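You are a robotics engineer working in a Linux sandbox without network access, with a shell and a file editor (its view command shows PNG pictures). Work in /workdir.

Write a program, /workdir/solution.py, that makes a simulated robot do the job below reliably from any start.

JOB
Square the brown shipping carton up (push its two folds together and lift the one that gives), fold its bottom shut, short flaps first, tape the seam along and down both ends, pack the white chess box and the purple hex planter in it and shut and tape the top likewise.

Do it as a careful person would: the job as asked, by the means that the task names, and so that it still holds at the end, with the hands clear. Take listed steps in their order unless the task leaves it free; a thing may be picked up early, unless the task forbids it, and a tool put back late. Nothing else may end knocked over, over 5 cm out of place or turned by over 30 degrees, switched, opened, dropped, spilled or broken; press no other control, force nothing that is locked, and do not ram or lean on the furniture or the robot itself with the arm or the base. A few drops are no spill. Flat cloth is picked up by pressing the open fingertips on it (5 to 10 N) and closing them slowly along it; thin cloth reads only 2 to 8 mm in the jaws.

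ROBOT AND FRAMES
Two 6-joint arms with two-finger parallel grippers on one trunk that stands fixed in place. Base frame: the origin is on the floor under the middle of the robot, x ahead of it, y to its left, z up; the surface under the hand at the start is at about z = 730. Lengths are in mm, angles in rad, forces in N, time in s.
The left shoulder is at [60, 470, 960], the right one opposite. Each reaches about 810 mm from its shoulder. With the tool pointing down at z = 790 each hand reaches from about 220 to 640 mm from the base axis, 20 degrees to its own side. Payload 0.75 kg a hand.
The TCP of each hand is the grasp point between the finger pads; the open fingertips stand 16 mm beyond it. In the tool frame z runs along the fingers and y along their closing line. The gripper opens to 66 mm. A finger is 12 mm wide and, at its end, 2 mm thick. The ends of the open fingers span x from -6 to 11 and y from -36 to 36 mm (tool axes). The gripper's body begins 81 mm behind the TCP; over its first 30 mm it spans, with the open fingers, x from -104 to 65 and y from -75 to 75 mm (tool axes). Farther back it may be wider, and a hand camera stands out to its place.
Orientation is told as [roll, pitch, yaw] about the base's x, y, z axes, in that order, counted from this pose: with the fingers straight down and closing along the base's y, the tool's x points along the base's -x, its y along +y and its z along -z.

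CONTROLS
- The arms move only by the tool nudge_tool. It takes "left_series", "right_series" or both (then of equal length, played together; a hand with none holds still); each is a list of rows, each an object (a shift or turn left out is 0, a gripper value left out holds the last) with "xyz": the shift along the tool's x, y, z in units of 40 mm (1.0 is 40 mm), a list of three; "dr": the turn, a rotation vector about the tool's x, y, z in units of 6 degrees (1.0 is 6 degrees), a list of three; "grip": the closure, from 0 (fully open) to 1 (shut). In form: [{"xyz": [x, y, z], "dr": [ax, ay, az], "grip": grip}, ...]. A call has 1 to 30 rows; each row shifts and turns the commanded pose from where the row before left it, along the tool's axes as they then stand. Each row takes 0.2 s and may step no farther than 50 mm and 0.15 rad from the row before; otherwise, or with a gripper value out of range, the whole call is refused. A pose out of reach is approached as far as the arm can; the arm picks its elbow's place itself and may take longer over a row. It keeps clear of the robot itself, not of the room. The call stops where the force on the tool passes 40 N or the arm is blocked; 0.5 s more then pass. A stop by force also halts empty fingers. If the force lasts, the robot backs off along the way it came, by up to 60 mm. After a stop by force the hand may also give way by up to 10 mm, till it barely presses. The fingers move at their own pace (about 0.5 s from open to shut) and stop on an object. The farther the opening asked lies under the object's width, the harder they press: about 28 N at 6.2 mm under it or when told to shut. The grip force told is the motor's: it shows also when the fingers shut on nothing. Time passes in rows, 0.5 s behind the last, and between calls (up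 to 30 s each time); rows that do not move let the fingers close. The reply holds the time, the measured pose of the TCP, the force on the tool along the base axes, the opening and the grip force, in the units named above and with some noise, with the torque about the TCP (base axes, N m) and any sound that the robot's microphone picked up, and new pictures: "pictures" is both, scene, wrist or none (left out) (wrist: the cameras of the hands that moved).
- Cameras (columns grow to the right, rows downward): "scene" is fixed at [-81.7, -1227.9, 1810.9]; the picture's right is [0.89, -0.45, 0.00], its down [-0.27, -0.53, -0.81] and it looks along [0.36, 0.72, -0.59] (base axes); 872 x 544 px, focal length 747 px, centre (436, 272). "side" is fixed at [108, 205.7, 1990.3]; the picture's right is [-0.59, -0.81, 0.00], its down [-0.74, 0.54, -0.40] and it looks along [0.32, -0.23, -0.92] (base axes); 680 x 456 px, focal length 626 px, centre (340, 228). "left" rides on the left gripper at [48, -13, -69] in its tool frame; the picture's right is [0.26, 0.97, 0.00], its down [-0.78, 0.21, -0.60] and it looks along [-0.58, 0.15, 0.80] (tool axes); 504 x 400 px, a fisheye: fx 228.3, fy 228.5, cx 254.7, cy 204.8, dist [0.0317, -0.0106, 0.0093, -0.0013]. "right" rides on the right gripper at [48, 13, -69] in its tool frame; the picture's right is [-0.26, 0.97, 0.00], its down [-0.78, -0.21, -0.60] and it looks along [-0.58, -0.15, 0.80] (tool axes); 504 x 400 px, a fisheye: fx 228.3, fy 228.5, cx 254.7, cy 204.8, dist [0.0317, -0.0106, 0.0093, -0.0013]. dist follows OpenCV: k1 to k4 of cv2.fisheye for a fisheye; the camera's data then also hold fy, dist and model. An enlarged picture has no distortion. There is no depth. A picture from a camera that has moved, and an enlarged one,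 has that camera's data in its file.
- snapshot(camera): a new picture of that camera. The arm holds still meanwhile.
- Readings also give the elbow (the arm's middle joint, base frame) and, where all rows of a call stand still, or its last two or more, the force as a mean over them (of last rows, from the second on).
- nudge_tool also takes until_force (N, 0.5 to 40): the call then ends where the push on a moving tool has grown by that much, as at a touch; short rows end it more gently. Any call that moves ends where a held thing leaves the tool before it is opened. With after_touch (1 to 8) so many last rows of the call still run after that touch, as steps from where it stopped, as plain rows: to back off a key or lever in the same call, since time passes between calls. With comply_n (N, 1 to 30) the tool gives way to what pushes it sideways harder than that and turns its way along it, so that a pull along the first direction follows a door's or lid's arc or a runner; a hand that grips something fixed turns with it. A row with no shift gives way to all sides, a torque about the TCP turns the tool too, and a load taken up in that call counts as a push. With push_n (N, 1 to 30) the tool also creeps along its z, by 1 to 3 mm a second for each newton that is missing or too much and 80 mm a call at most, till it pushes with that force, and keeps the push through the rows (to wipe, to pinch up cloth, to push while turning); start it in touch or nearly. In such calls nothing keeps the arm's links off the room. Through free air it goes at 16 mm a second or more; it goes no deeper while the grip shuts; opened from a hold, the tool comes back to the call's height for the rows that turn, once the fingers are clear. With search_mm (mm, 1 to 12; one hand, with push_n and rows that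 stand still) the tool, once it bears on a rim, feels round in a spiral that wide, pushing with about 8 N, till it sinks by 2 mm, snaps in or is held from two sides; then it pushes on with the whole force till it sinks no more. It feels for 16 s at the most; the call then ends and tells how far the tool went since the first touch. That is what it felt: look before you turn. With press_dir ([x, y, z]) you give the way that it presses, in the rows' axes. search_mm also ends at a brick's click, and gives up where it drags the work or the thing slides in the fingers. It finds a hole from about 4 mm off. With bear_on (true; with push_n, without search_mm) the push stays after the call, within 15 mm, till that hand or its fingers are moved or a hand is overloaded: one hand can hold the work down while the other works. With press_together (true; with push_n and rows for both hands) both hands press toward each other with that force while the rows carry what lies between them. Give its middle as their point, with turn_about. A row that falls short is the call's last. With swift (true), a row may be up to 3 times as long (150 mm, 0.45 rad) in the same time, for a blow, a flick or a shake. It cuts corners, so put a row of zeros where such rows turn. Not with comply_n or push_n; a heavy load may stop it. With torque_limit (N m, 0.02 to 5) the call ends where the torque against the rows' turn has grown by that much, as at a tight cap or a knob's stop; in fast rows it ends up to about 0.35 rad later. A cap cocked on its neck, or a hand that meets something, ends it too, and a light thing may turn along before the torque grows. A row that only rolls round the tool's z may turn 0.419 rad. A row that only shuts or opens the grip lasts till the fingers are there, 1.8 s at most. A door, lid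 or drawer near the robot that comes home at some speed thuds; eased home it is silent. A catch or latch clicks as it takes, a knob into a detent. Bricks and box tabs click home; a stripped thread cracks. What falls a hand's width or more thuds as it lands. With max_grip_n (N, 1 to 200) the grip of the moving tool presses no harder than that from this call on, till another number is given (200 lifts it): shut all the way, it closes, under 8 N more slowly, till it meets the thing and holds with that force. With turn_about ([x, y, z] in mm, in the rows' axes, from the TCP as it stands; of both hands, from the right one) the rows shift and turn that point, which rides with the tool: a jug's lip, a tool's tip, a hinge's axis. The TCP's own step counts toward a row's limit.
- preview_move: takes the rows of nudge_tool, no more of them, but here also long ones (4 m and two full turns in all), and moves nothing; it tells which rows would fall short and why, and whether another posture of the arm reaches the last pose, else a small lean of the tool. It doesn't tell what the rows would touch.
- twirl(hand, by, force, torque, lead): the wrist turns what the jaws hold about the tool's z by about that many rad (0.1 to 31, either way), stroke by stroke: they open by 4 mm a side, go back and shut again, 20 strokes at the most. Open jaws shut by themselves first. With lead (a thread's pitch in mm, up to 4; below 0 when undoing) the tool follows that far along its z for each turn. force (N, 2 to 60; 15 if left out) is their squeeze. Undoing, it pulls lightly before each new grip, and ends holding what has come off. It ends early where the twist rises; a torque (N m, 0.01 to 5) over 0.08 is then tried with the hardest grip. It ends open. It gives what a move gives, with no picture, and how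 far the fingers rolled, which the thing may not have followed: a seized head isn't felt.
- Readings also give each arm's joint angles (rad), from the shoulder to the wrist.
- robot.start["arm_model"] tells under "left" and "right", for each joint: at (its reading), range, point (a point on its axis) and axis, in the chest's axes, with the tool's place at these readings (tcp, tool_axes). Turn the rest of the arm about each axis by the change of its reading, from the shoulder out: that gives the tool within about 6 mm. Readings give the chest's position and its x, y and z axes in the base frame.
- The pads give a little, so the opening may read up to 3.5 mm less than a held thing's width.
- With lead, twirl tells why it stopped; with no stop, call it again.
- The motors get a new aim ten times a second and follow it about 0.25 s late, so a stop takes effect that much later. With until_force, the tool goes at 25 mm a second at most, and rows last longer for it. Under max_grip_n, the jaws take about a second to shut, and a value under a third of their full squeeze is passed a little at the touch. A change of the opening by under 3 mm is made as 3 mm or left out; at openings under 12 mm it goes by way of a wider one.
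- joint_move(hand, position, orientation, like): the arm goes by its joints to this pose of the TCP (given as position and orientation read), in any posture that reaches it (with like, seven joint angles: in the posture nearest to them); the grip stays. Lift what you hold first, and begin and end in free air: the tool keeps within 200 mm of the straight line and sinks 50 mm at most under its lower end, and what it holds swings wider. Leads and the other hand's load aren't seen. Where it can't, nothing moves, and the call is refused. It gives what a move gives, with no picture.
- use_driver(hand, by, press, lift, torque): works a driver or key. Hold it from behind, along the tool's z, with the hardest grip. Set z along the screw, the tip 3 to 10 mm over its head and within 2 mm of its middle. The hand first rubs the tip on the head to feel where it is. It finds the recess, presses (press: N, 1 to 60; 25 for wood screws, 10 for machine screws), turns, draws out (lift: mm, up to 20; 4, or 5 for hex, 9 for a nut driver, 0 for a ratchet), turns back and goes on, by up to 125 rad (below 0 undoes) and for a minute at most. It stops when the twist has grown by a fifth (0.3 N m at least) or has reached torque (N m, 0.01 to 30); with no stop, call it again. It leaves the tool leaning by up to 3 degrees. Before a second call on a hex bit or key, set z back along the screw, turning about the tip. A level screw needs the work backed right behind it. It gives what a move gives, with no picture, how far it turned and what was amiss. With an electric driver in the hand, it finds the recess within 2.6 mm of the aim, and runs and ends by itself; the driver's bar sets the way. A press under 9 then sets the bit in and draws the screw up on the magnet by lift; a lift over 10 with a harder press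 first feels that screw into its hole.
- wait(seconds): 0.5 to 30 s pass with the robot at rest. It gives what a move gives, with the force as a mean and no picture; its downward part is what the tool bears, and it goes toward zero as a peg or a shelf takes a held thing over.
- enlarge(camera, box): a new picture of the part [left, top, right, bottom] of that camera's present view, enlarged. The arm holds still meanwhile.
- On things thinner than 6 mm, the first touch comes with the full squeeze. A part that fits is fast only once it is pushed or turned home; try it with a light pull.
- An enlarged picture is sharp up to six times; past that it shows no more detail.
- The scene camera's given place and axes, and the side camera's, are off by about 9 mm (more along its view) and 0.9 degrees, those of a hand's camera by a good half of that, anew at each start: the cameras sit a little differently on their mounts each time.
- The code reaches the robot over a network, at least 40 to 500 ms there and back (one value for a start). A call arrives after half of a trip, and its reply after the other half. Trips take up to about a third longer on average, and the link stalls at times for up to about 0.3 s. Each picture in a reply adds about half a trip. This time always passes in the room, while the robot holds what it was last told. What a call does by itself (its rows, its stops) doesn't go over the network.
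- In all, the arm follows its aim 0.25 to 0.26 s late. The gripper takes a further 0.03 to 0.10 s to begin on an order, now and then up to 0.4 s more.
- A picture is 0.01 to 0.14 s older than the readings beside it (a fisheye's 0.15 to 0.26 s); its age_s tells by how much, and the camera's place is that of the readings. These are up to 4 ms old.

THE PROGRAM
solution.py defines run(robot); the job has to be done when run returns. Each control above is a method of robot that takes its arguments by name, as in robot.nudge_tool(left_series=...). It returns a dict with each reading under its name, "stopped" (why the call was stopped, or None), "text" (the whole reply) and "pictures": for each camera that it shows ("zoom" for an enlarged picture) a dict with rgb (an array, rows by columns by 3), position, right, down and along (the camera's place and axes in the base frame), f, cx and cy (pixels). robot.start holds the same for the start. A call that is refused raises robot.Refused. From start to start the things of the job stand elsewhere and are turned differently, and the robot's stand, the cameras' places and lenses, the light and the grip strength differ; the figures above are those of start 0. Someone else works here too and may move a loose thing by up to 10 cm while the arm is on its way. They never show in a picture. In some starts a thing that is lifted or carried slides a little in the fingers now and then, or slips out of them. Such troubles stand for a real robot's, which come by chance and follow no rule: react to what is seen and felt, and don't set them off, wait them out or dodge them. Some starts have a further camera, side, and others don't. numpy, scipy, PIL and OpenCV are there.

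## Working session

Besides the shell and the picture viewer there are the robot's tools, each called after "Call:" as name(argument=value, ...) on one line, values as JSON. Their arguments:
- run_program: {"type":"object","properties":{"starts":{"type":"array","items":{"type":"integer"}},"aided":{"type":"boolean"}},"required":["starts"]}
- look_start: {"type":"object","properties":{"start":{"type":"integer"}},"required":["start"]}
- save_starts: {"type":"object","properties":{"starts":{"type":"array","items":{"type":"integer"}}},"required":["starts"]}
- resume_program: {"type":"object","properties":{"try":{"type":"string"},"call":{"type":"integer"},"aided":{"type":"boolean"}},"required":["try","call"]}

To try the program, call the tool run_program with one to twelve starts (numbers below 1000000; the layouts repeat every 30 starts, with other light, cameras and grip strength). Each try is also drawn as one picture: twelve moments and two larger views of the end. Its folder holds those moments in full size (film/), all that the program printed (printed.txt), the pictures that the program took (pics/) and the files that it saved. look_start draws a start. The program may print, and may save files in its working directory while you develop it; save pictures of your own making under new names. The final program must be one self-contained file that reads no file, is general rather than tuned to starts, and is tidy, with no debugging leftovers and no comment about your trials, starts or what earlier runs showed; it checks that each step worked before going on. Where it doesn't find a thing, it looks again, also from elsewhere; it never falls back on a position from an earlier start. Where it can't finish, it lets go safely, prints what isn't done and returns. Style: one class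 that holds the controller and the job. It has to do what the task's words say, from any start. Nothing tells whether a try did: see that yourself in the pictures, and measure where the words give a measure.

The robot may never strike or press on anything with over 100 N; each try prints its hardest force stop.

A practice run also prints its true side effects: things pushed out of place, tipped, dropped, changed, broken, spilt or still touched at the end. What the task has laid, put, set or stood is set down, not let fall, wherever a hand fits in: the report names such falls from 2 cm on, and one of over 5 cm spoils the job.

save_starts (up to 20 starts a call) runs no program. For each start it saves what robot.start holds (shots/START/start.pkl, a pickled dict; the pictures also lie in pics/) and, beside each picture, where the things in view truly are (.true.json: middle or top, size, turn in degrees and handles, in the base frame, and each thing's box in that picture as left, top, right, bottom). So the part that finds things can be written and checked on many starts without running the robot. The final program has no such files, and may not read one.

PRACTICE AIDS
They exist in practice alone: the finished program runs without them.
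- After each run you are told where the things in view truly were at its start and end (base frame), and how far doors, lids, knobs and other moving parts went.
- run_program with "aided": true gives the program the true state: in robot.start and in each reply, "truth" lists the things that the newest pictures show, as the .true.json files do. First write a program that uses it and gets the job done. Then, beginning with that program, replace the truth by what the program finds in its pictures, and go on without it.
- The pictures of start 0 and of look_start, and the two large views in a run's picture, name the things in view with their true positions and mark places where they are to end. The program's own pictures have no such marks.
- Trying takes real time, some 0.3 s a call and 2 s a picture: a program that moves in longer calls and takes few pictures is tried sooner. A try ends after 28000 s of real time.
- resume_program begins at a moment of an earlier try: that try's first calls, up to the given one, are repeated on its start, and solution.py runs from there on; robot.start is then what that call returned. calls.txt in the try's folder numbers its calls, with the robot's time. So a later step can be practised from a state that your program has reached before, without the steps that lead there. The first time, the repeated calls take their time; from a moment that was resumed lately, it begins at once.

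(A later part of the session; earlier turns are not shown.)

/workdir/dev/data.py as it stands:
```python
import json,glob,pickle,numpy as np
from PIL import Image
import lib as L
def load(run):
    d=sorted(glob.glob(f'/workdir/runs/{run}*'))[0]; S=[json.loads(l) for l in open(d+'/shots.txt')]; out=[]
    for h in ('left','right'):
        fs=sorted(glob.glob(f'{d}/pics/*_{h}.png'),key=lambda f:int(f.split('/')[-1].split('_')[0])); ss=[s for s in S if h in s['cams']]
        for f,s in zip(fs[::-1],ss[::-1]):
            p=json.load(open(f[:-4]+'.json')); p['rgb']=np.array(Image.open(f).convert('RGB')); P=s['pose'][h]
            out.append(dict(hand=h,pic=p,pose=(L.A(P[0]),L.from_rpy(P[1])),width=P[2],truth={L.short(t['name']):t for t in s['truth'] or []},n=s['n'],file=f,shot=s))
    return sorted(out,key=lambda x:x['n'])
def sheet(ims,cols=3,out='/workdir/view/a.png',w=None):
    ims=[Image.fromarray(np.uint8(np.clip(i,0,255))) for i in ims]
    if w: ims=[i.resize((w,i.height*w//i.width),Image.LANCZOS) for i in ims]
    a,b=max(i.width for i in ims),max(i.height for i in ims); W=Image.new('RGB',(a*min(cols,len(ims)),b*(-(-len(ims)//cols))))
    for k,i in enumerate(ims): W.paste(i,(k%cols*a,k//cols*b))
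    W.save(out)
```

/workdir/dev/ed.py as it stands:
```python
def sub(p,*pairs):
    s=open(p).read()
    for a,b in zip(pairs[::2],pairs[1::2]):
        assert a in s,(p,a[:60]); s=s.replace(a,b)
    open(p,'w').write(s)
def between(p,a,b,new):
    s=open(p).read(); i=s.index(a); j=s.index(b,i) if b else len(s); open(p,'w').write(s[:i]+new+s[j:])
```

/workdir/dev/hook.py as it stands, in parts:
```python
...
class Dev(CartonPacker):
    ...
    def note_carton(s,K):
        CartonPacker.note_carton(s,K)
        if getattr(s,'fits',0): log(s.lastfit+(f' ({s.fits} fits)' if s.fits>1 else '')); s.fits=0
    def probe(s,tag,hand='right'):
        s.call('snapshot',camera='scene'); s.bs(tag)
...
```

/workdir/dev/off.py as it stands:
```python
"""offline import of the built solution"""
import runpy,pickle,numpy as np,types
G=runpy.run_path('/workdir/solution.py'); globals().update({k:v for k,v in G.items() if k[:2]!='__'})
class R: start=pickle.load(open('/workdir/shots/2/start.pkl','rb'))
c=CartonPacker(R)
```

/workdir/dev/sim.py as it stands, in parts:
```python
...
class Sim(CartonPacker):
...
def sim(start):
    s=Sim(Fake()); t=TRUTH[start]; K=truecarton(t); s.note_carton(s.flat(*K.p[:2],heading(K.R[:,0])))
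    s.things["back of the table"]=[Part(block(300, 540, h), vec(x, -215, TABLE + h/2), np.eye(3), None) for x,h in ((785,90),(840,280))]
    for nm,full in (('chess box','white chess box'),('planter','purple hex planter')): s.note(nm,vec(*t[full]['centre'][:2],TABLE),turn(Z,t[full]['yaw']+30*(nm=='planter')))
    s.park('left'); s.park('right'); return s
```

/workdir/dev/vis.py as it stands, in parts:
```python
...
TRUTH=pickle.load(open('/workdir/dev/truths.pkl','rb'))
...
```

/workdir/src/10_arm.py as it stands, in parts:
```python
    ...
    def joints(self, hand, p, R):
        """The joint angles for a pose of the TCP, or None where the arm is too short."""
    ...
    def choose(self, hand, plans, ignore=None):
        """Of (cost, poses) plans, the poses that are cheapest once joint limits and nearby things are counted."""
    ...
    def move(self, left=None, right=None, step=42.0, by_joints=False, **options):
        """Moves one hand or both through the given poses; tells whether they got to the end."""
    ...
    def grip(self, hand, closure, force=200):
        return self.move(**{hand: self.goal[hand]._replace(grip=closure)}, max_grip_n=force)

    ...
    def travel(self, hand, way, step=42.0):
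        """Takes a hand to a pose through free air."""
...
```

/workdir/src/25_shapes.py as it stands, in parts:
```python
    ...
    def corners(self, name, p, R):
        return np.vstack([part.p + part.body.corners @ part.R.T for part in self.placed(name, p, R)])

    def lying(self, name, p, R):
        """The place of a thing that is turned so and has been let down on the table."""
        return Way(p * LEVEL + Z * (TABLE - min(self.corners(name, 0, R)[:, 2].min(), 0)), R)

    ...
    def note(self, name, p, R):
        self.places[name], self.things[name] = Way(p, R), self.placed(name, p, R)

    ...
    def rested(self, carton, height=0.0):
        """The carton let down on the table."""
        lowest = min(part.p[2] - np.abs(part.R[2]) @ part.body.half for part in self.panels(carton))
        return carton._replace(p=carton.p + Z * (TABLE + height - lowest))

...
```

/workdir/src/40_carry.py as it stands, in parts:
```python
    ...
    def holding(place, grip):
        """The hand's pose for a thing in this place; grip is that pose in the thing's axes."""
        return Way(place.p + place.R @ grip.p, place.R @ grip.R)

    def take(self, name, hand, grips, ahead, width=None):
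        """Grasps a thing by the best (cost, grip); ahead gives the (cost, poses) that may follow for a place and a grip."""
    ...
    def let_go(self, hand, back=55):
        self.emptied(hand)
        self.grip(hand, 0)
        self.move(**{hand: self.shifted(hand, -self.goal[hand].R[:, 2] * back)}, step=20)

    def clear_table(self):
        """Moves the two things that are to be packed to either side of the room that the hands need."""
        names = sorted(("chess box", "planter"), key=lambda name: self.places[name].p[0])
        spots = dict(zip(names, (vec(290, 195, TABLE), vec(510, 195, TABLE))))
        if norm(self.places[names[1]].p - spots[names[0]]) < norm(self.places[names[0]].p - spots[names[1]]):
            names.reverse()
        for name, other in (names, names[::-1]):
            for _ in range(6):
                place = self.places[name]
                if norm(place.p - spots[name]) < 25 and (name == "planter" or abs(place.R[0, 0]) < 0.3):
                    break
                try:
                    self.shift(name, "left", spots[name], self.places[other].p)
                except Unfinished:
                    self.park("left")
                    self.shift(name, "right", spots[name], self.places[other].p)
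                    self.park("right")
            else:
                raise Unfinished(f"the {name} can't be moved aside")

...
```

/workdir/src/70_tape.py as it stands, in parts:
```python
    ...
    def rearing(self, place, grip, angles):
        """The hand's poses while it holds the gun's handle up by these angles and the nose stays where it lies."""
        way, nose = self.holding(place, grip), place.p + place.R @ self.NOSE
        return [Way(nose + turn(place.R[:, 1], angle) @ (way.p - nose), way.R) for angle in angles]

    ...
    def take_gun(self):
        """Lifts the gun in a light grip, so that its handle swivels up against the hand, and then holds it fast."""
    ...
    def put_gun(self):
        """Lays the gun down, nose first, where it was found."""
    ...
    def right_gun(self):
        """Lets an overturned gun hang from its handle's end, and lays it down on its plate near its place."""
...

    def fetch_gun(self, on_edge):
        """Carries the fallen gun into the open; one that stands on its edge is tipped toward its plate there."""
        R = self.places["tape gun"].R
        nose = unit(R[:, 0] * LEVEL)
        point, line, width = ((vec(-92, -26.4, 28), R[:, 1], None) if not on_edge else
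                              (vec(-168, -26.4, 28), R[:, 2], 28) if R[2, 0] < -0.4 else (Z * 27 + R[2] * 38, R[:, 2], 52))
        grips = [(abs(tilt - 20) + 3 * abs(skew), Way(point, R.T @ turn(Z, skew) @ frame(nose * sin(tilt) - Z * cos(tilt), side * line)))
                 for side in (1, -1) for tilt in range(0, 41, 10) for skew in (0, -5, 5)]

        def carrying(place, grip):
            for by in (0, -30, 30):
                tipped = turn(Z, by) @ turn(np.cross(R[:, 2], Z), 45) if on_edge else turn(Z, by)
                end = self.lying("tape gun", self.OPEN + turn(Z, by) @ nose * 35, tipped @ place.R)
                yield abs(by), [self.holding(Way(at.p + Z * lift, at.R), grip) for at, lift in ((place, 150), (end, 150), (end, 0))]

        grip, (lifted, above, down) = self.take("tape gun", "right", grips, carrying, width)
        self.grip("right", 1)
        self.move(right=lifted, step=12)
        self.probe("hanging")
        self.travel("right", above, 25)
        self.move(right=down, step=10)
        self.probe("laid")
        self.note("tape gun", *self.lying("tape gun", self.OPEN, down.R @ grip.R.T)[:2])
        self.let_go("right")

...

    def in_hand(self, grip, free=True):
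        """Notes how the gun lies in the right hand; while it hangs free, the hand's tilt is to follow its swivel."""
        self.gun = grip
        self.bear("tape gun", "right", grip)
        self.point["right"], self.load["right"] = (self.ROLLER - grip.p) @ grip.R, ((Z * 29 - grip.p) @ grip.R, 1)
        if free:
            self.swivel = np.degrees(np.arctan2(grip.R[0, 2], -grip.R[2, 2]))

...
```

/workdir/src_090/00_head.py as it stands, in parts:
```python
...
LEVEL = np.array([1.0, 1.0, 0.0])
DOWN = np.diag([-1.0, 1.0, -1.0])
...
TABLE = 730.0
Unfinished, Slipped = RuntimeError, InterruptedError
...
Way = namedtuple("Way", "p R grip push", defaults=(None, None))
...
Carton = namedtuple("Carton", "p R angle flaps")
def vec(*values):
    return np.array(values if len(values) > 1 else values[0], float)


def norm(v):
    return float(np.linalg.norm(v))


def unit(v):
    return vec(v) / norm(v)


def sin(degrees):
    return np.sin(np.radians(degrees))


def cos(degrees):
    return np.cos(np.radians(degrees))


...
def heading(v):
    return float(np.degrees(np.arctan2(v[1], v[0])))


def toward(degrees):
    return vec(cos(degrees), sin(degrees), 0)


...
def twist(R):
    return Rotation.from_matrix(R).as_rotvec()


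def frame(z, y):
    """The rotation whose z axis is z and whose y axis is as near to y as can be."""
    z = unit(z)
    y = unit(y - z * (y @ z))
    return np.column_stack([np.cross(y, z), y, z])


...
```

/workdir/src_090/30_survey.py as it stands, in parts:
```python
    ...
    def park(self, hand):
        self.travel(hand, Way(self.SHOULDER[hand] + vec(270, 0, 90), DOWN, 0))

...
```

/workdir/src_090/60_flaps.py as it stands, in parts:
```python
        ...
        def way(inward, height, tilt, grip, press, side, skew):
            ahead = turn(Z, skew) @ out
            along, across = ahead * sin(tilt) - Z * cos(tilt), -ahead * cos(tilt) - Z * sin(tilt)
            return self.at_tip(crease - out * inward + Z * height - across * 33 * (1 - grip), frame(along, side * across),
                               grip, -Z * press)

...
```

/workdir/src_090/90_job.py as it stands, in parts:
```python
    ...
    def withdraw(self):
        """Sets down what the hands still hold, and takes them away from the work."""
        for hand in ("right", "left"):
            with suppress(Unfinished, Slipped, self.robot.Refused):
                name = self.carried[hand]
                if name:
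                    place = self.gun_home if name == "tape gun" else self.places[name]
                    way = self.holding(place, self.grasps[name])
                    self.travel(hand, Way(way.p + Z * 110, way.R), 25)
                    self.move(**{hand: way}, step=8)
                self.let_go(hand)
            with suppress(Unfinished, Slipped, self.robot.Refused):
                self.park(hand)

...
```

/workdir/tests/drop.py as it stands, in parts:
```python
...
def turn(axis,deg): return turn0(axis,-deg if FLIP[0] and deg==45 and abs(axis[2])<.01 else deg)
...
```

```bash
cd /workdir; cat dev/sim.py; echo -----; cat /tmp/g5.py; echo ----; cat tools/offline; echo ---
```

```text
"""kinematic stand-in with ideal vision, to check plans offline: exec after dev/vis.py"""
class Fake:
    class Refused(Exception): pass
    def __init__(s):
        s.start=dict(R.start); s.t=0; s.P={h:c.forward(h,np.delete(vec(s.start[h+'_joint angles']),2)) for h in HANDS}; s.w={h:66 for h in HANDS}; s.stop={h:0 for h in HANDS}
    def reply(s):
        r={'clock':s.t,'stopped':None,'text':'','pictures':{}}
        for h,(p,R) in s.P.items(): r.update({h+'_width':max(s.w[h],s.stop[h]),h+'_joint angles':np.insert(c.joints(h,p,R),2,0)})
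        return r
    def nudge_tool(s,left_series=None,right_series=None,**k):
        for h,L in (('left',left_series),('right',right_series)):
            for row in L or []:
                p,R=s.P[h]; s.P[h]=(p+R@vec(row['xyz'])*40,R@spin(np.radians(vec(row['dr'])*6)))
                if 'grip' in row: s.w[h]=66*(1-row['grip'])
        s.t+=.9+.2*len(left_series or right_series); return s.reply()
    def wait(s,**k): s.t+=1; return s.reply()
    joint_move=wait
class Sim(CartonPacker):
    FRICTION=np.zeros(6); UNBORNE=np.zeros(6)
    def look(s,hand): s.robot.t+=1.5
    def locate(s,name,views,near=None): return True
    def holds(s,hand,name): return True
    def fit_carton(s,views,guess,*a,**k): return SimpleNamespace(share=1,count=200,carton=s.rested(guess),doubt=np.zeros(13))
    def spot(s,*a): return []
def sim(start):
    s=Sim(Fake()); t=TRUTH[start]; K=truecarton(t); s.note_carton(s.flat(*K.p[:2],heading(K.R[:,0])))
    s.things["back of the table"]=[Part(block(300, 540, h), vec(x, -215, TABLE + h/2), np.eye(3), None) for x,h in ((785,90),(840,280))]
    for nm,full in (('chess box','white chess box'),('planter','purple hex planter')): s.note(nm,vec(*t[full]['centre'][:2],TABLE),turn(Z,t[full]['yaw']+30*(nm=='planter')))
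    s.park('left'); s.park('right'); return s
-----
exec(open('/workdir/dev/vis.py').read()); exec(open('/workdir/dev/sim.py').read())
import time,traceback
Sim.see_gun=lambda s,free=True: s.in_hand(Way(vec(-80,-27,27),turn(Y,-54)@DOWN@turn(Z,180)))
Sim.check_hands=lambda s:None
Sim.find=lambda s,*a:None
for st in [k for k in TRUTH if 'blue tape gun' in TRUTH[k]]:
    s=sim(st); g=TRUTH[st]['blue tape gun']; G=turn(Z,g['yaw'])
    s.gun_home=Way((vec(g['centre'])+G@vec(35.5,8.5,0))*LEVEL+Z*TABLE,G)
    s.note_carton(s.rested(Carton(s.WORK_PLACE,turn(Z,-42)@turn(X,-90),90.,vec([(88,88,43,43),(0,0,0,0)]))))
    d=np.random.default_rng(st); out=f'{st}'
    for rest in [np.eye(3)]+s.RESTS['tape gun']:
        p=vec(d.uniform(350,560),d.uniform(-480,-320),TABLE); yaw=d.uniform(-180,180); edge=abs(rest[2,2])<.5
        s.note('tape gun',*s.lying('tape gun',p,turn(Z,yaw)@rest)[:2]); out+=f' | {p[:2].round()} {yaw:.0f}'
        s.robot.stop['right']=52 if edge else 22; s.emptied('right'); s.park('right')
        try:
            s.fetch_gun(edge); out+=' ok'; P=s.places['tape gun']; s.robot.stop['right']=22
            if edge: s.note('tape gun',P.p*LEVEL+Z*TABLE,turn(Z,heading(P.R[:,0])))
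            if rest[2,2]<-.5: s.right_gun(); out+=' ok'
            s.take_gun(); out+=' ok'
        except Unfinished as e: out+=' '+str(e)[15:30]
    print(out)
----
#!/bin/bash
cd /workdir; cat src/*.py | grep -vE '^\s*(self\.(probe|mark|roller|item)\(|log\(|if index < self\.first)' > solution.py
---
```

```bash
cd /workdir; ls runs | tail -12; for s in $(ls -d runs/091*); do echo $s; grep -nE "##|STOP|Error|SLIP|fallen" $s/log.txt | tail -32; done | cut -c1-170
```

```text
089_start4
089_start7
090_start11
090_start13
090_start15
090_start21
090_start4
090_start7
091_start13
091_start15
091_start21
091_start7
runs/091_start13
44:[222 t=429] ## first gun(573,-593,759) yaw-3 tilt0
49:SLIP tape gun [ 531.12 -439.88 1048.97] 475.2
50:[244 t=475] ## dropped w0 gun(576,-565,758) yaw168 tilt174
55:[259 t=506] ## hanging w22 gun(615,-547,910) yaw150 tilt95
56:[261 t=508] ## over w22 gun(579,-610,917) yaw-169 tilt99
57:    STOP t=518.9 stopped in row 12 (right hand): the force on the tool passed its limit at 55 N (the readings are from after th
58:[267 t=523] ## laid w22 gun(637,-608,762) yaw10 tilt5
64:[296 t=571] ## restored w66 gun(574,-592,759) yaw-3 tilt0
69:SLIP tape gun [ 498.53 -477.08 1041.82] 633.0
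70:[323 t=633] ## dropped w0 gun(456,-453,779) yaw131 tilt90
75:[338 t=659] ## hanging w54 gun(455,-455,926) yaw130 tilt86
76:[341 t=665] ## laid w54 gun(484,-577,784) yaw145 tilt132
84:RuntimeError: the right hand has no posture for the next move
runs/091_start15
47:[233 t=433] ## first gun(658,-473,759) yaw-7 tilt0
52:SLIP tape gun [ 531.21 -458.78 1049.21] 468.9
53:[252 t=469] ## dropped w0 gun(647,-561,757) yaw-161 tilt176
61:RuntimeError: the right hand has no posture for the next move
runs/091_start21
39:[195 t=340] ## first gun(597,-594,759) yaw-23 tilt0
44:SLIP tape gun [ 543.73 -434.16 1050.78] 372.2
45:[215 t=372] ## dropped w0 gun(605,-389,790) yaw-168 tilt90
90:[520 t=953] ## hanging w54 gun(599,-389,924) yaw-167 tilt91
91:[523 t=960] ## laid w54 gun(494,-588,789) yaw-162 tilt136
94:[539 t=985] ## hanging w22 gun(553,-551,919) yaw133 tilt91
95:[541 t=987] ## over w22 gun(629,-623,918) yaw14 tilt77
96:    STOP t=996.6 stopped in row 12 (right hand): the force on the tool passed its limit at 56 N (the readings are from after th
97:[547 t=1000] ## laid w22 gun(633,-624,763) yaw11 tilt6
103:[577 t=1052] ## restored w66 gun(600,-594,759) yaw-23 tilt0
109:SLIP tape gun [ 516.03 -471.87 1046.77] 1097.0
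110:[603 t=1097] ## dropped w0 gun(489,-431,779) yaw158 tilt90
119:RuntimeError: the right hand has no posture for the next move
runs/091_start7
41:[211 t=446] ## first gun(769,-518,759) yaw-4 tilt0
51:RuntimeError: the right hand can't reach [ 544. -435. 1047.]
```

```bash
cd /workdir; ls runs/091_start13 runs/091_start13/* | head -30; grep -n "" runs/091_start13/calls.txt | sed -n 255,268p | cut -c1-400; sed -n 50,60p runs/091_start13/log.txt | cut -c1-250
```

```text
runs/091_start13/calls.txt
runs/091_start13/film.png
runs/091_start13/log.txt
runs/091_start13/marks.pkl
runs/091_start13/printed.txt
runs/091_start13/shots.txt
runs/091_start13/solution.py

runs/091_start13:
calls.txt
film
film.png
log.txt
marks.pkl
pics
printed.txt
shots.txt
solution.py

runs/091_start13/film:
00_0s.png
01_38s.png
02_89s.png
03_141s.png
04_212s.png
05_258s.png
06_330s.png
07_415s.png
08_506s.png
09_523s.png
255:255 496.0 s nudge_tool
256:256 497.5 s nudge_tool
257:257 500.1 s nudge_tool
258:258 506.0 s nudge_tool
259:259 506.3 s snapshot
260:260 508.2 s nudge_tool
261:261 508.5 s snapshot
262:262 515.6 s nudge_tool
263:263 518.9 s nudge_tool
264:264 520.8 s wait
265:265 521.8 s joint_move
266:266 522.9 s joint_move
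267:267 523.2 s snapshot
268:268 524.6 s nudge_tool
[244 t=475] ## dropped w0 gun(576,-565,758) yaw168 tilt174
[244 t=475.2] ==== drop (real 356)
  locate tape  False
  locate tape  True at(541,-556) err(2,16) -2
  locate tape  True at(546,-562) err(7,16) -1
[259 t=506] ## hanging w22 gun(615,-547,910) yaw150 tilt95
[261 t=508] ## over w22 gun(579,-610,917) yaw-169 tilt99
    STOP t=518.9 stopped in row 12 (right hand): the force on the tool passed its limit at 55 N (the readings are from after th
[267 t=523] ## laid w22 gun(637,-608,762) yaw10 tilt5
  locate tape  True at(665,-600) err(-3,-1) -0
  locate tape  True at(665,-599) err(-2,0) 0
```

```bash
cd /workdir; cat > /tmp/g6.py <<'E'
exec(open('/workdir/dev/vis.py').read()); exec(open('/workdir/dev/sim.py').read())
import json
for l in open('runs/091_start13/shots.txt'):
    d=json.loads(l)
    if 255<=d['n']<=268: print(d['n'],d['pose']['right'],np.round(d['q']['right'],2))
s=sim(2); end=vec(-168,-26.4,28)
for sd in (0,180):
    spot,side,plans=vec(540,-604,TABLE),turn(Z,sd),[]
    for yaw, tilt in product(range(-40, 11, 10), range(30, 81, 10)):
        arc = [way.p for way in s.rearing(Way(spot, turn(Z, yaw)), Way(end, DOWN), range(75, -1, -15))]
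        plans.append((abs(tilt - 50) + abs(yaw + 10),[Way(p, turn(Z, yaw) @ turn(Y, -lean) @ DOWN @ side) for p, lean in zip([arc[0] + Z * 65] * 2 + arc, (tilt - 30, *np.linspace(tilt, 15, 7)))]))
    try:
        for w in s.choose('right',plans): print(sd,w.p.round(),w.R[:,2].round(2),s.joints('right',w.p,w.R).round(2))
    except Unfinished as e: print(sd,e)
E
python /tmp/g6.py
```

```text
259 [[629.2, -574.1, 1062.2], [0.113, -0.415, -0.377], 21.8] [-0.19  0.52  0.88  0.04  1.32  0.16]
261 [[612.9, -623.9, 1070.4], [0.066, -0.36, 0.066], 21.8] [-0.34  0.65  0.6   0.2   1.58 -0.39]
267 [[492.7, -659.9, 749.4], [0.073, -0.663, 0.006], 21.8] [-0.58  0.63  2.    1.63  0.41 -2.13]
0 [ 610. -618. 1073.] [ 0.34  0.06 -0.94] [-0.32  0.62  0.64  0.16  1.57 -0.47]
0 [ 610. -618. 1073.] [ 0.75  0.13 -0.64] [-0.41  0.27  1.41  0.64  0.79 -0.89]
0 [ 610. -618. 1008.] [ 0.69  0.12 -0.72] [-0.4   0.34  1.47  0.59  0.74 -0.9 ]
0 [ 541. -631.  986.] [ 0.61  0.11 -0.78] [-0.47  0.2   1.7   0.57  0.76 -0.97]
0 [ 479. -641.  948.] [ 0.53  0.09 -0.84] [-0.55  0.13  1.9   0.55  0.74 -1.06]
0 [ 430. -650.  894.] [ 0.44  0.08 -0.89] [-0.61  0.14  2.06  0.53  0.67 -1.16]
0 [ 396. -656.  830.] [ 0.35  0.06 -0.93] [-0.64  0.24  2.16  0.52  0.55 -1.24]
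0 [ 379. -659.  758.] [ 0.25  0.04 -0.97] [-0.64  0.43  2.17  0.5   0.4  -1.26]
180 [ 610. -618. 1073.] [ 0.34  0.06 -0.94] [-0.32  0.62  0.64  0.16  1.57  2.67]
180 [ 610. -618. 1073.] [ 0.75  0.13 -0.64] [-0.41  0.27  1.41  0.64  0.79  2.26]
180 [ 610. -618. 1008.] [ 0.69  0.12 -0.72] [-0.4   0.34  1.47  0.59  0.74  2.25]
180 [ 541. -631.  986.] [ 0.61  0.11 -0.78] [-0.47  0.2   1.7   0.57  0.76  2.17]
180 [ 479. -641.  948.] [ 0.53  0.09 -0.84] [-0.55  0.13  1.9   0.55  0.74  2.08]
180 [ 430. -650.  894.] [ 0.44  0.08 -0.89] [-0.61  0.14  2.06  0.53  0.67  1.98]
180 [ 396. -656.  830.] [ 0.35  0.06 -0.93] [-0.64  0.24  2.16  0.52  0.55  1.9 ]
180 [ 379. -659.  758.] [ 0.25  0.04 -0.97] [-0.64  0.43  2.17  0.5   0.4   1.88]
```

```bash
cd /workdir
python - <<'E'
exec(open('dev/ed.py').read())
between('src/70_tape.py','    def fetch_gun(self, on_edge):','    def in_hand(','''    def fetch_gun(self):
        """Carries the fallen gun into the open, its nose away from the robot; one on its edge is tipped toward its plate."""
        R = self.places["tape gun"].R
        nose, on_edge = unit(R[:, 0] * LEVEL), abs(R[2, 2]) < 0.5
        point, line, width = ((vec(-92, -26.4, 28), R[:, 1], None) if not on_edge else
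                              (vec(-168, -26.4, 28), R[:, 2], 28) if R[2, 0] < -0.4 else (Z * 27 + R[2] * 38, R[:, 2], 52))
        grips = [(abs(tilt - 20) + 3 * abs(skew), Way(point, R.T @ turn(Z, skew) @ frame(nose * sin(tilt) - Z * cos(tilt), side * line)))
                 for side in (1, -1) for tilt in range(-40, 41, 10) for skew in (0, -6, 6)]

        def carrying(place, grip):
            tipped = turn(np.cross(R[:, 2], Z), 45 * on_edge) @ place.R
            for yaw in range(-180, 180, 30):
                end = self.lying("tape gun", self.OPEN + toward(yaw) * 35, turn(Z, yaw - heading(nose)) @ tipped)
                yield abs(yaw) / 2, [self.holding(Way(at.p + Z * lift, at.R), grip) for at, lift in ((place, 150), (end, 150), (end, 0))]

        grip, (lifted, above, down) = self.take("tape gun", "right", grips, carrying, width)
        self.grip("right", 1)
        self.move(right=lifted, step=12)
        self.probe("hanging")
        self.travel("right", above, 25)
        self.move(right=down, step=10)
        self.probe("laid")
        self.note("tape gun", *self.lying("tape gun", self.OPEN, down.R @ grip.R.T)[:2])
        self.let_go("right")

    def restore_gun(self):
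        """Sees that the gun lies in its place, and brings it back there if it has slipped out of the hand."""
        handy = True
        for _ in range(12):
            try:
                self.find("tape gun", "right")
                p, R = self.places["tape gun"][:2]
                if norm(p - self.gun_home.p) < 30 and norm(twist(R.T @ self.gun_home.R)) < 0.3:
                    self.gun_fallen = False
                    return
                crowded = self.corners("tape gun", p, R)[:, 0].min() < 270 or norm((p - self.carton.p)[:2]) < 330
                if crowded or abs(R[2, 2]) < 0.5 or not handy:
                    handy = True
                    self.fetch_gun()
                elif R[2, 2] < 0:
                    self.right_gun()
                else:
                    self.take_gun()
                    self.put_gun()
            except (Unfinished, Slipped) as trouble:
                handy = isinstance(trouble, Slipped)
                self.put_back("right")
        raise Unfinished("the tape gun can't be laid back")

''')
sub('src/90_job.py','''                name = self.carried[hand]
                if name:
                    place = self.gun_home if name == "tape gun" else self.places[name]
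                    way = self.holding(place, self.grasps[name])
                    self.travel(hand, Way(way.p + Z * 110, way.R), 25)
                    self.move(**{hand: way}, step=8)
                self.let_go(hand)
''','''                self.put_back(hand)
                self.let_go(hand)
''')
sub('src/40_carry.py','''    def clear_table(self):''','''    def put_back(self, hand):
        """Sets what a hand still carries down where it was taken."""
        name = self.carried[hand]
        if name:
            way = self.holding(self.places[name], self.grasps[name])
            with suppress(Slipped):
                self.travel(hand, Way(way.p + Z * 110, way.R), 25)
                self.move(**{hand: way}, step=8)
                self.note(name, *self.places[name][:2])
                self.let_go(hand)

    def clear_table(self):''')
E
cat > /tmp/g7.py <<'E'
exec(open('/workdir/dev/vis.py').read()); exec(open('/workdir/dev/sim.py').read())
import time,traceback,sys
from multiprocessing import Pool
Sim.see_gun=lambda s,free=True: s.in_hand(Way(vec(-80,-27,27),turn(Y,-54)@DOWN@turn(Z,180)))
Sim.check_hands=lambda s:None
Sim.locate=lambda s,*a,**k:True
def find(s,*a):
    P=s.places['tape gun']
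    if s.out and s.out[-1][0]=='F' and '!' not in s.out[-1] and abs(P.R[2,2])<.9:
        s.note('tape gun',P.p*LEVEL+Z*TABLE,turn(Z,heading(P.R[:,0])))
    P=s.places['tape gun']; s.robot.stop['right']=(28 if P.R[2,0]<-.4 else 52) if abs(P.R[2,2])<.5 else 22
    s.park('right')
Sim.find=find
def wrapm(name,tag):
    f=getattr(CartonPacker,name)
    def g(s,*a):
        try: f(s,*a); P=s.places['tape gun']; s.out.append(tag+(f'{heading(P.R[:,0]):.0f}' if tag=='F' else ''))
        except Unfinished as e: s.out.append(tag+'!'+str(e)[15:24]); raise
    setattr(Sim,name,g)
for n,t in (('fetch_gun','F'),('right_gun','R'),('take_gun','T'),('put_gun','P')): wrapm(n,t)
S=[k for k in TRUTH if 'blue tape gun' in TRUTH[k]]
def one(k):
    st=S[k%len(S)]; s=sim(st); g=TRUTH[st]['blue tape gun']; G=turn(Z,g['yaw'])
    s.gun_home=Way((vec(g['centre'])+G@vec(35.5,8.5,0))*LEVEL+Z*TABLE,G)
    s.note_carton(s.rested(Carton(s.WORK_PLACE,turn(Z,-42)@turn(X,-90),90.,vec([(88,88,43,43),(0,0,0,0)]))))
    d=np.random.default_rng(k); i=[0,0,1,1,1,2,2,3,4,5,6,7][k%12]
    while True:
        p=vec(d.uniform(330,720),d.uniform(-680,-300),TABLE); yaw=d.uniform(-180,180)
        P=s.lying('tape gun',p,turn(Z,yaw)@s.RESTS[i]); C=s.corners('tape gun',P.p,P.R)
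        if C[:,0].min()>200 and np.linalg.norm((C-s.carton.p)[:,:2],axis=1).min()>150: break
    s.note('tape gun',P.p,P.R); s.out=[]; t=time.time()
    try: s.restore_gun(); ok='ok '
    except Unfinished as e: ok='BAD'
    return f'{ok} rest{i} {p[:2].round()} {yaw:.0f} '+' '.join(s.out[:6])+f' ({time.time()-t:.0f}s)'
R_=Pool(8).map(one,range(int(sys.argv[1])))
print(sum(r.startswith('ok') for r in R_),len(R_))
for r in sorted(R_):
    if r.startswith('BAD') or '!' in r or len(sys.argv)>2: print(r)
E
nproc; tools/offline; time OMP_NUM_THREADS=1 python /tmp/g7.py 120
```

```text
2
97 120
BAD rest0 [ 476. -387.] 62 F!has no po F!has no po F!has no po F!has no po F!has no po F!has no po (10s)
BAD rest0 [ 516. -346.] 106 F!has no po F!has no po F!has no po F!has no po F!has no po F!has no po (10s)
BAD rest0 [ 530. -319.] -128 F!has no po F!has no po F!has no po F!has no po F!has no po F!has no po (8s)
BAD rest0 [ 542. -360.] 90 F!has no po F!has no po F!has no po F!has no po F!has no po F!has no po (10s)
BAD rest0 [ 578. -577.] -165 T!has no po F!has no po F!has no po F!has no po F!has no po F!has no po (8s)
BAD rest0 [ 605. -429.] -155 T!has no po F!has no po F!has no po F!has no po F!has no po F!has no po (7s)
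BAD rest0 [ 664. -440.] -138 T!has no po F!has no po F!has no po F!has no po F!has no po F!has no po (7s)
BAD rest0 [ 667. -355.] 112 T!has no po F!has no po F!has no po F!has no po F!has no po F!has no po (6s)
BAD rest1 [ 656. -453.] -76 R!has no po F!has no po F!has no po F!has no po F!has no po F!has no po (7s)
BAD rest1 [ 698. -356.] -154 R!has no po F!has no po F!has no po F!has no po F!has no po F!has no po (6s)
BAD rest1 [ 698. -481.] -156 R!has no po F!has no po F!has no po F!has no po F!has no po F!has no po (6s)
BAD rest1 [ 698. -486.] 171 R!has no po F!has no po F!has no po F!has no po F!has no po F!has no po (6s)
BAD rest1 [ 698. -563.] -88 R!has no po F!has no po F!has no po F!has no po F!has no po F!has no po (6s)
BAD rest2 [ 698. -543.] 103 F!has no po F!has no po F!has no po F!has no po F!has no po F!has no po (6s)
BAD rest3 [ 655. -349.] -101 F!has no po F!has no po F!has no po F!has no po F!has no po F!has no po (7s)
BAD rest3 [ 682. -654.] 62 F!has no po F!has no po F!has no po F!has no po F!has no po F!has no po (6s)
BAD rest4 [ 657. -417.] -102 F!has no po F!has no po F!has no po F!has no po F!has no po F!has no po (7s)
BAD rest6 [ 683. -651.] -82 F!has no po F!has no po F!has no po F!has no po F!has no po F!has no po (6s)
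BAD rest6 [ 693. -324.] -80 F!has no po F!has no po F!has no po F!has no po F!has no po F!has no po (2s)
BAD rest6 [ 703. -601.] 118 F!has no po F!has no po F!has no po F!has no po F!has no po F!has no po (6s)
BAD rest6 [ 713. -665.] -136 F!has no po F!has no po F!has no po F!has no po F!has no po F!has no po (4s)
BAD rest6 [ 719. -355.] -102 F!has no po F!has no po F!has no po F!has no po F!has no po F!has no po (6s)
BAD rest7 [ 703. -402.] 115 F!has no po F!has no po F!has no po F!has no po F!has no po F!has no po (1s)
ok  rest1 [ 587. -388.] -141 R!has no po F-60 R T P (3s)
ok  rest1 [ 602. -561.] -136 R!has no po F-30 R T P (18s)
ok  rest1 [ 615. -417.] 159 R!has no po F60 R T P (13s)/workdir/solution.py:41: RuntimeWarning: invalid value encountered in divide
  return vec(v) / norm(v)
/workdir/solution.py:41: RuntimeWarning: invalid value encountered in divide
  return vec(v) / norm(v)
/workdir/solution.py:41: RuntimeWarning: invalid value encountered in divide
  return vec(v) / norm(v)
/workdir/solution.py:41: RuntimeWarning: invalid value encountered in divide
  return vec(v) / norm(v)

real	1m58.535s
user	3m46.079s
sys	0m4.948s
```

```bash
cd /workdir; python - <<'E'
exec(open('dev/ed.py').read())
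between('src/70_tape.py','        grips = [(abs(tilt - 20) + 3 * abs(skew), Way(point','        grip, (lifted, above, down)','''        grips = [(abs(tilt - 20) + 3 * abs(skew) + 4 * abs(lean),
                  Way(point, R.T @ turn(Z, skew) @ turn(nose, lean) @ frame(nose * sin(tilt) - Z * cos(tilt), side * line)))
                 for side in (1, -1) for tilt in range(-40, 41, 10)
                 for skew, lean in ((0, 0), (-6, 0), (6, 0), (0, -12), (0, 12), (0, -24), (0, 24))]
        tipped = turn(np.cross(R[:, 2], Z), 45) @ R if on_edge else R
        ends = {yaw: self.lying("tape gun", self.OPEN + toward(yaw) * 35, turn(Z, yaw - heading(nose)) @ tipped)
                for yaw in range(-180, 180, 30)}

        def carrying(place, grip):
            inward = X * min(600 - self.holding(place, grip).p[0], 0)
            for yaw, end in ends.items():
                yield abs(yaw) / 2, [self.holding(Way(at.p + by, at.R), grip)
                                     for at, by in ((place, Z * 150 + inward), (end, Z * 150), (end, 0))]

''')
E
tools/offline; time OMP_NUM_THREADS=1 python /tmp/g7.py 120
```

```text
114 120
BAD rest1 [ 698. -356.] -154 R!has no po F!has no po F!has no po F!has no po F!has no po F!has no po (9s)
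BAD rest1 [ 698. -481.] -156 R!has no po F!has no po F!has no po F!has no po F!has no po F!has no po (9s)
BAD rest1 [ 698. -486.] 171 R!has no po F!has no po F!has no po F!has no po F!has no po F!has no po (9s)
BAD rest6 [ 693. -324.] -80 F!has no po F!has no po F!has no po F!has no po F!has no po F!has no po (3s)
BAD rest6 [ 713. -665.] -136 F!has no po F!has no po F!has no po F!has no po F!has no po F!has no po (5s)
BAD rest6 [ 719. -355.] -102 F!has no po F!has no po F!has no po F!has no po F!has no po F!has no po (7s)
ok  rest0 [ 578. -577.] -165 T!has no po F-60 T P (17s)
ok  rest0 [ 605. -429.] -155 T!has no po F-90 T P (7s)
ok  rest0 [ 664. -440.] -138 T!has no po F-30 T P (7s)
ok  rest0 [ 667. -355.] 112 T!has no po F-0 T P (14s)
ok  rest1 [ 587. -388.] -141 R!has no po F-60 R T P (3s)
ok  rest1 [ 602. -561.] -136 R!has no po F0 R T P (8s)
ok  rest1 [ 615. -417.] 159 R!has no po F30 R T P (8s)
ok  rest1 [ 656. -453.] -76 R!has no po F0 R T P (8s)
ok  rest1 [ 698. -563.] -88 R!has no po F-30 R T P (7s)
real	2m0.289s
user	3m49.086s
sys	0m5.758s
```

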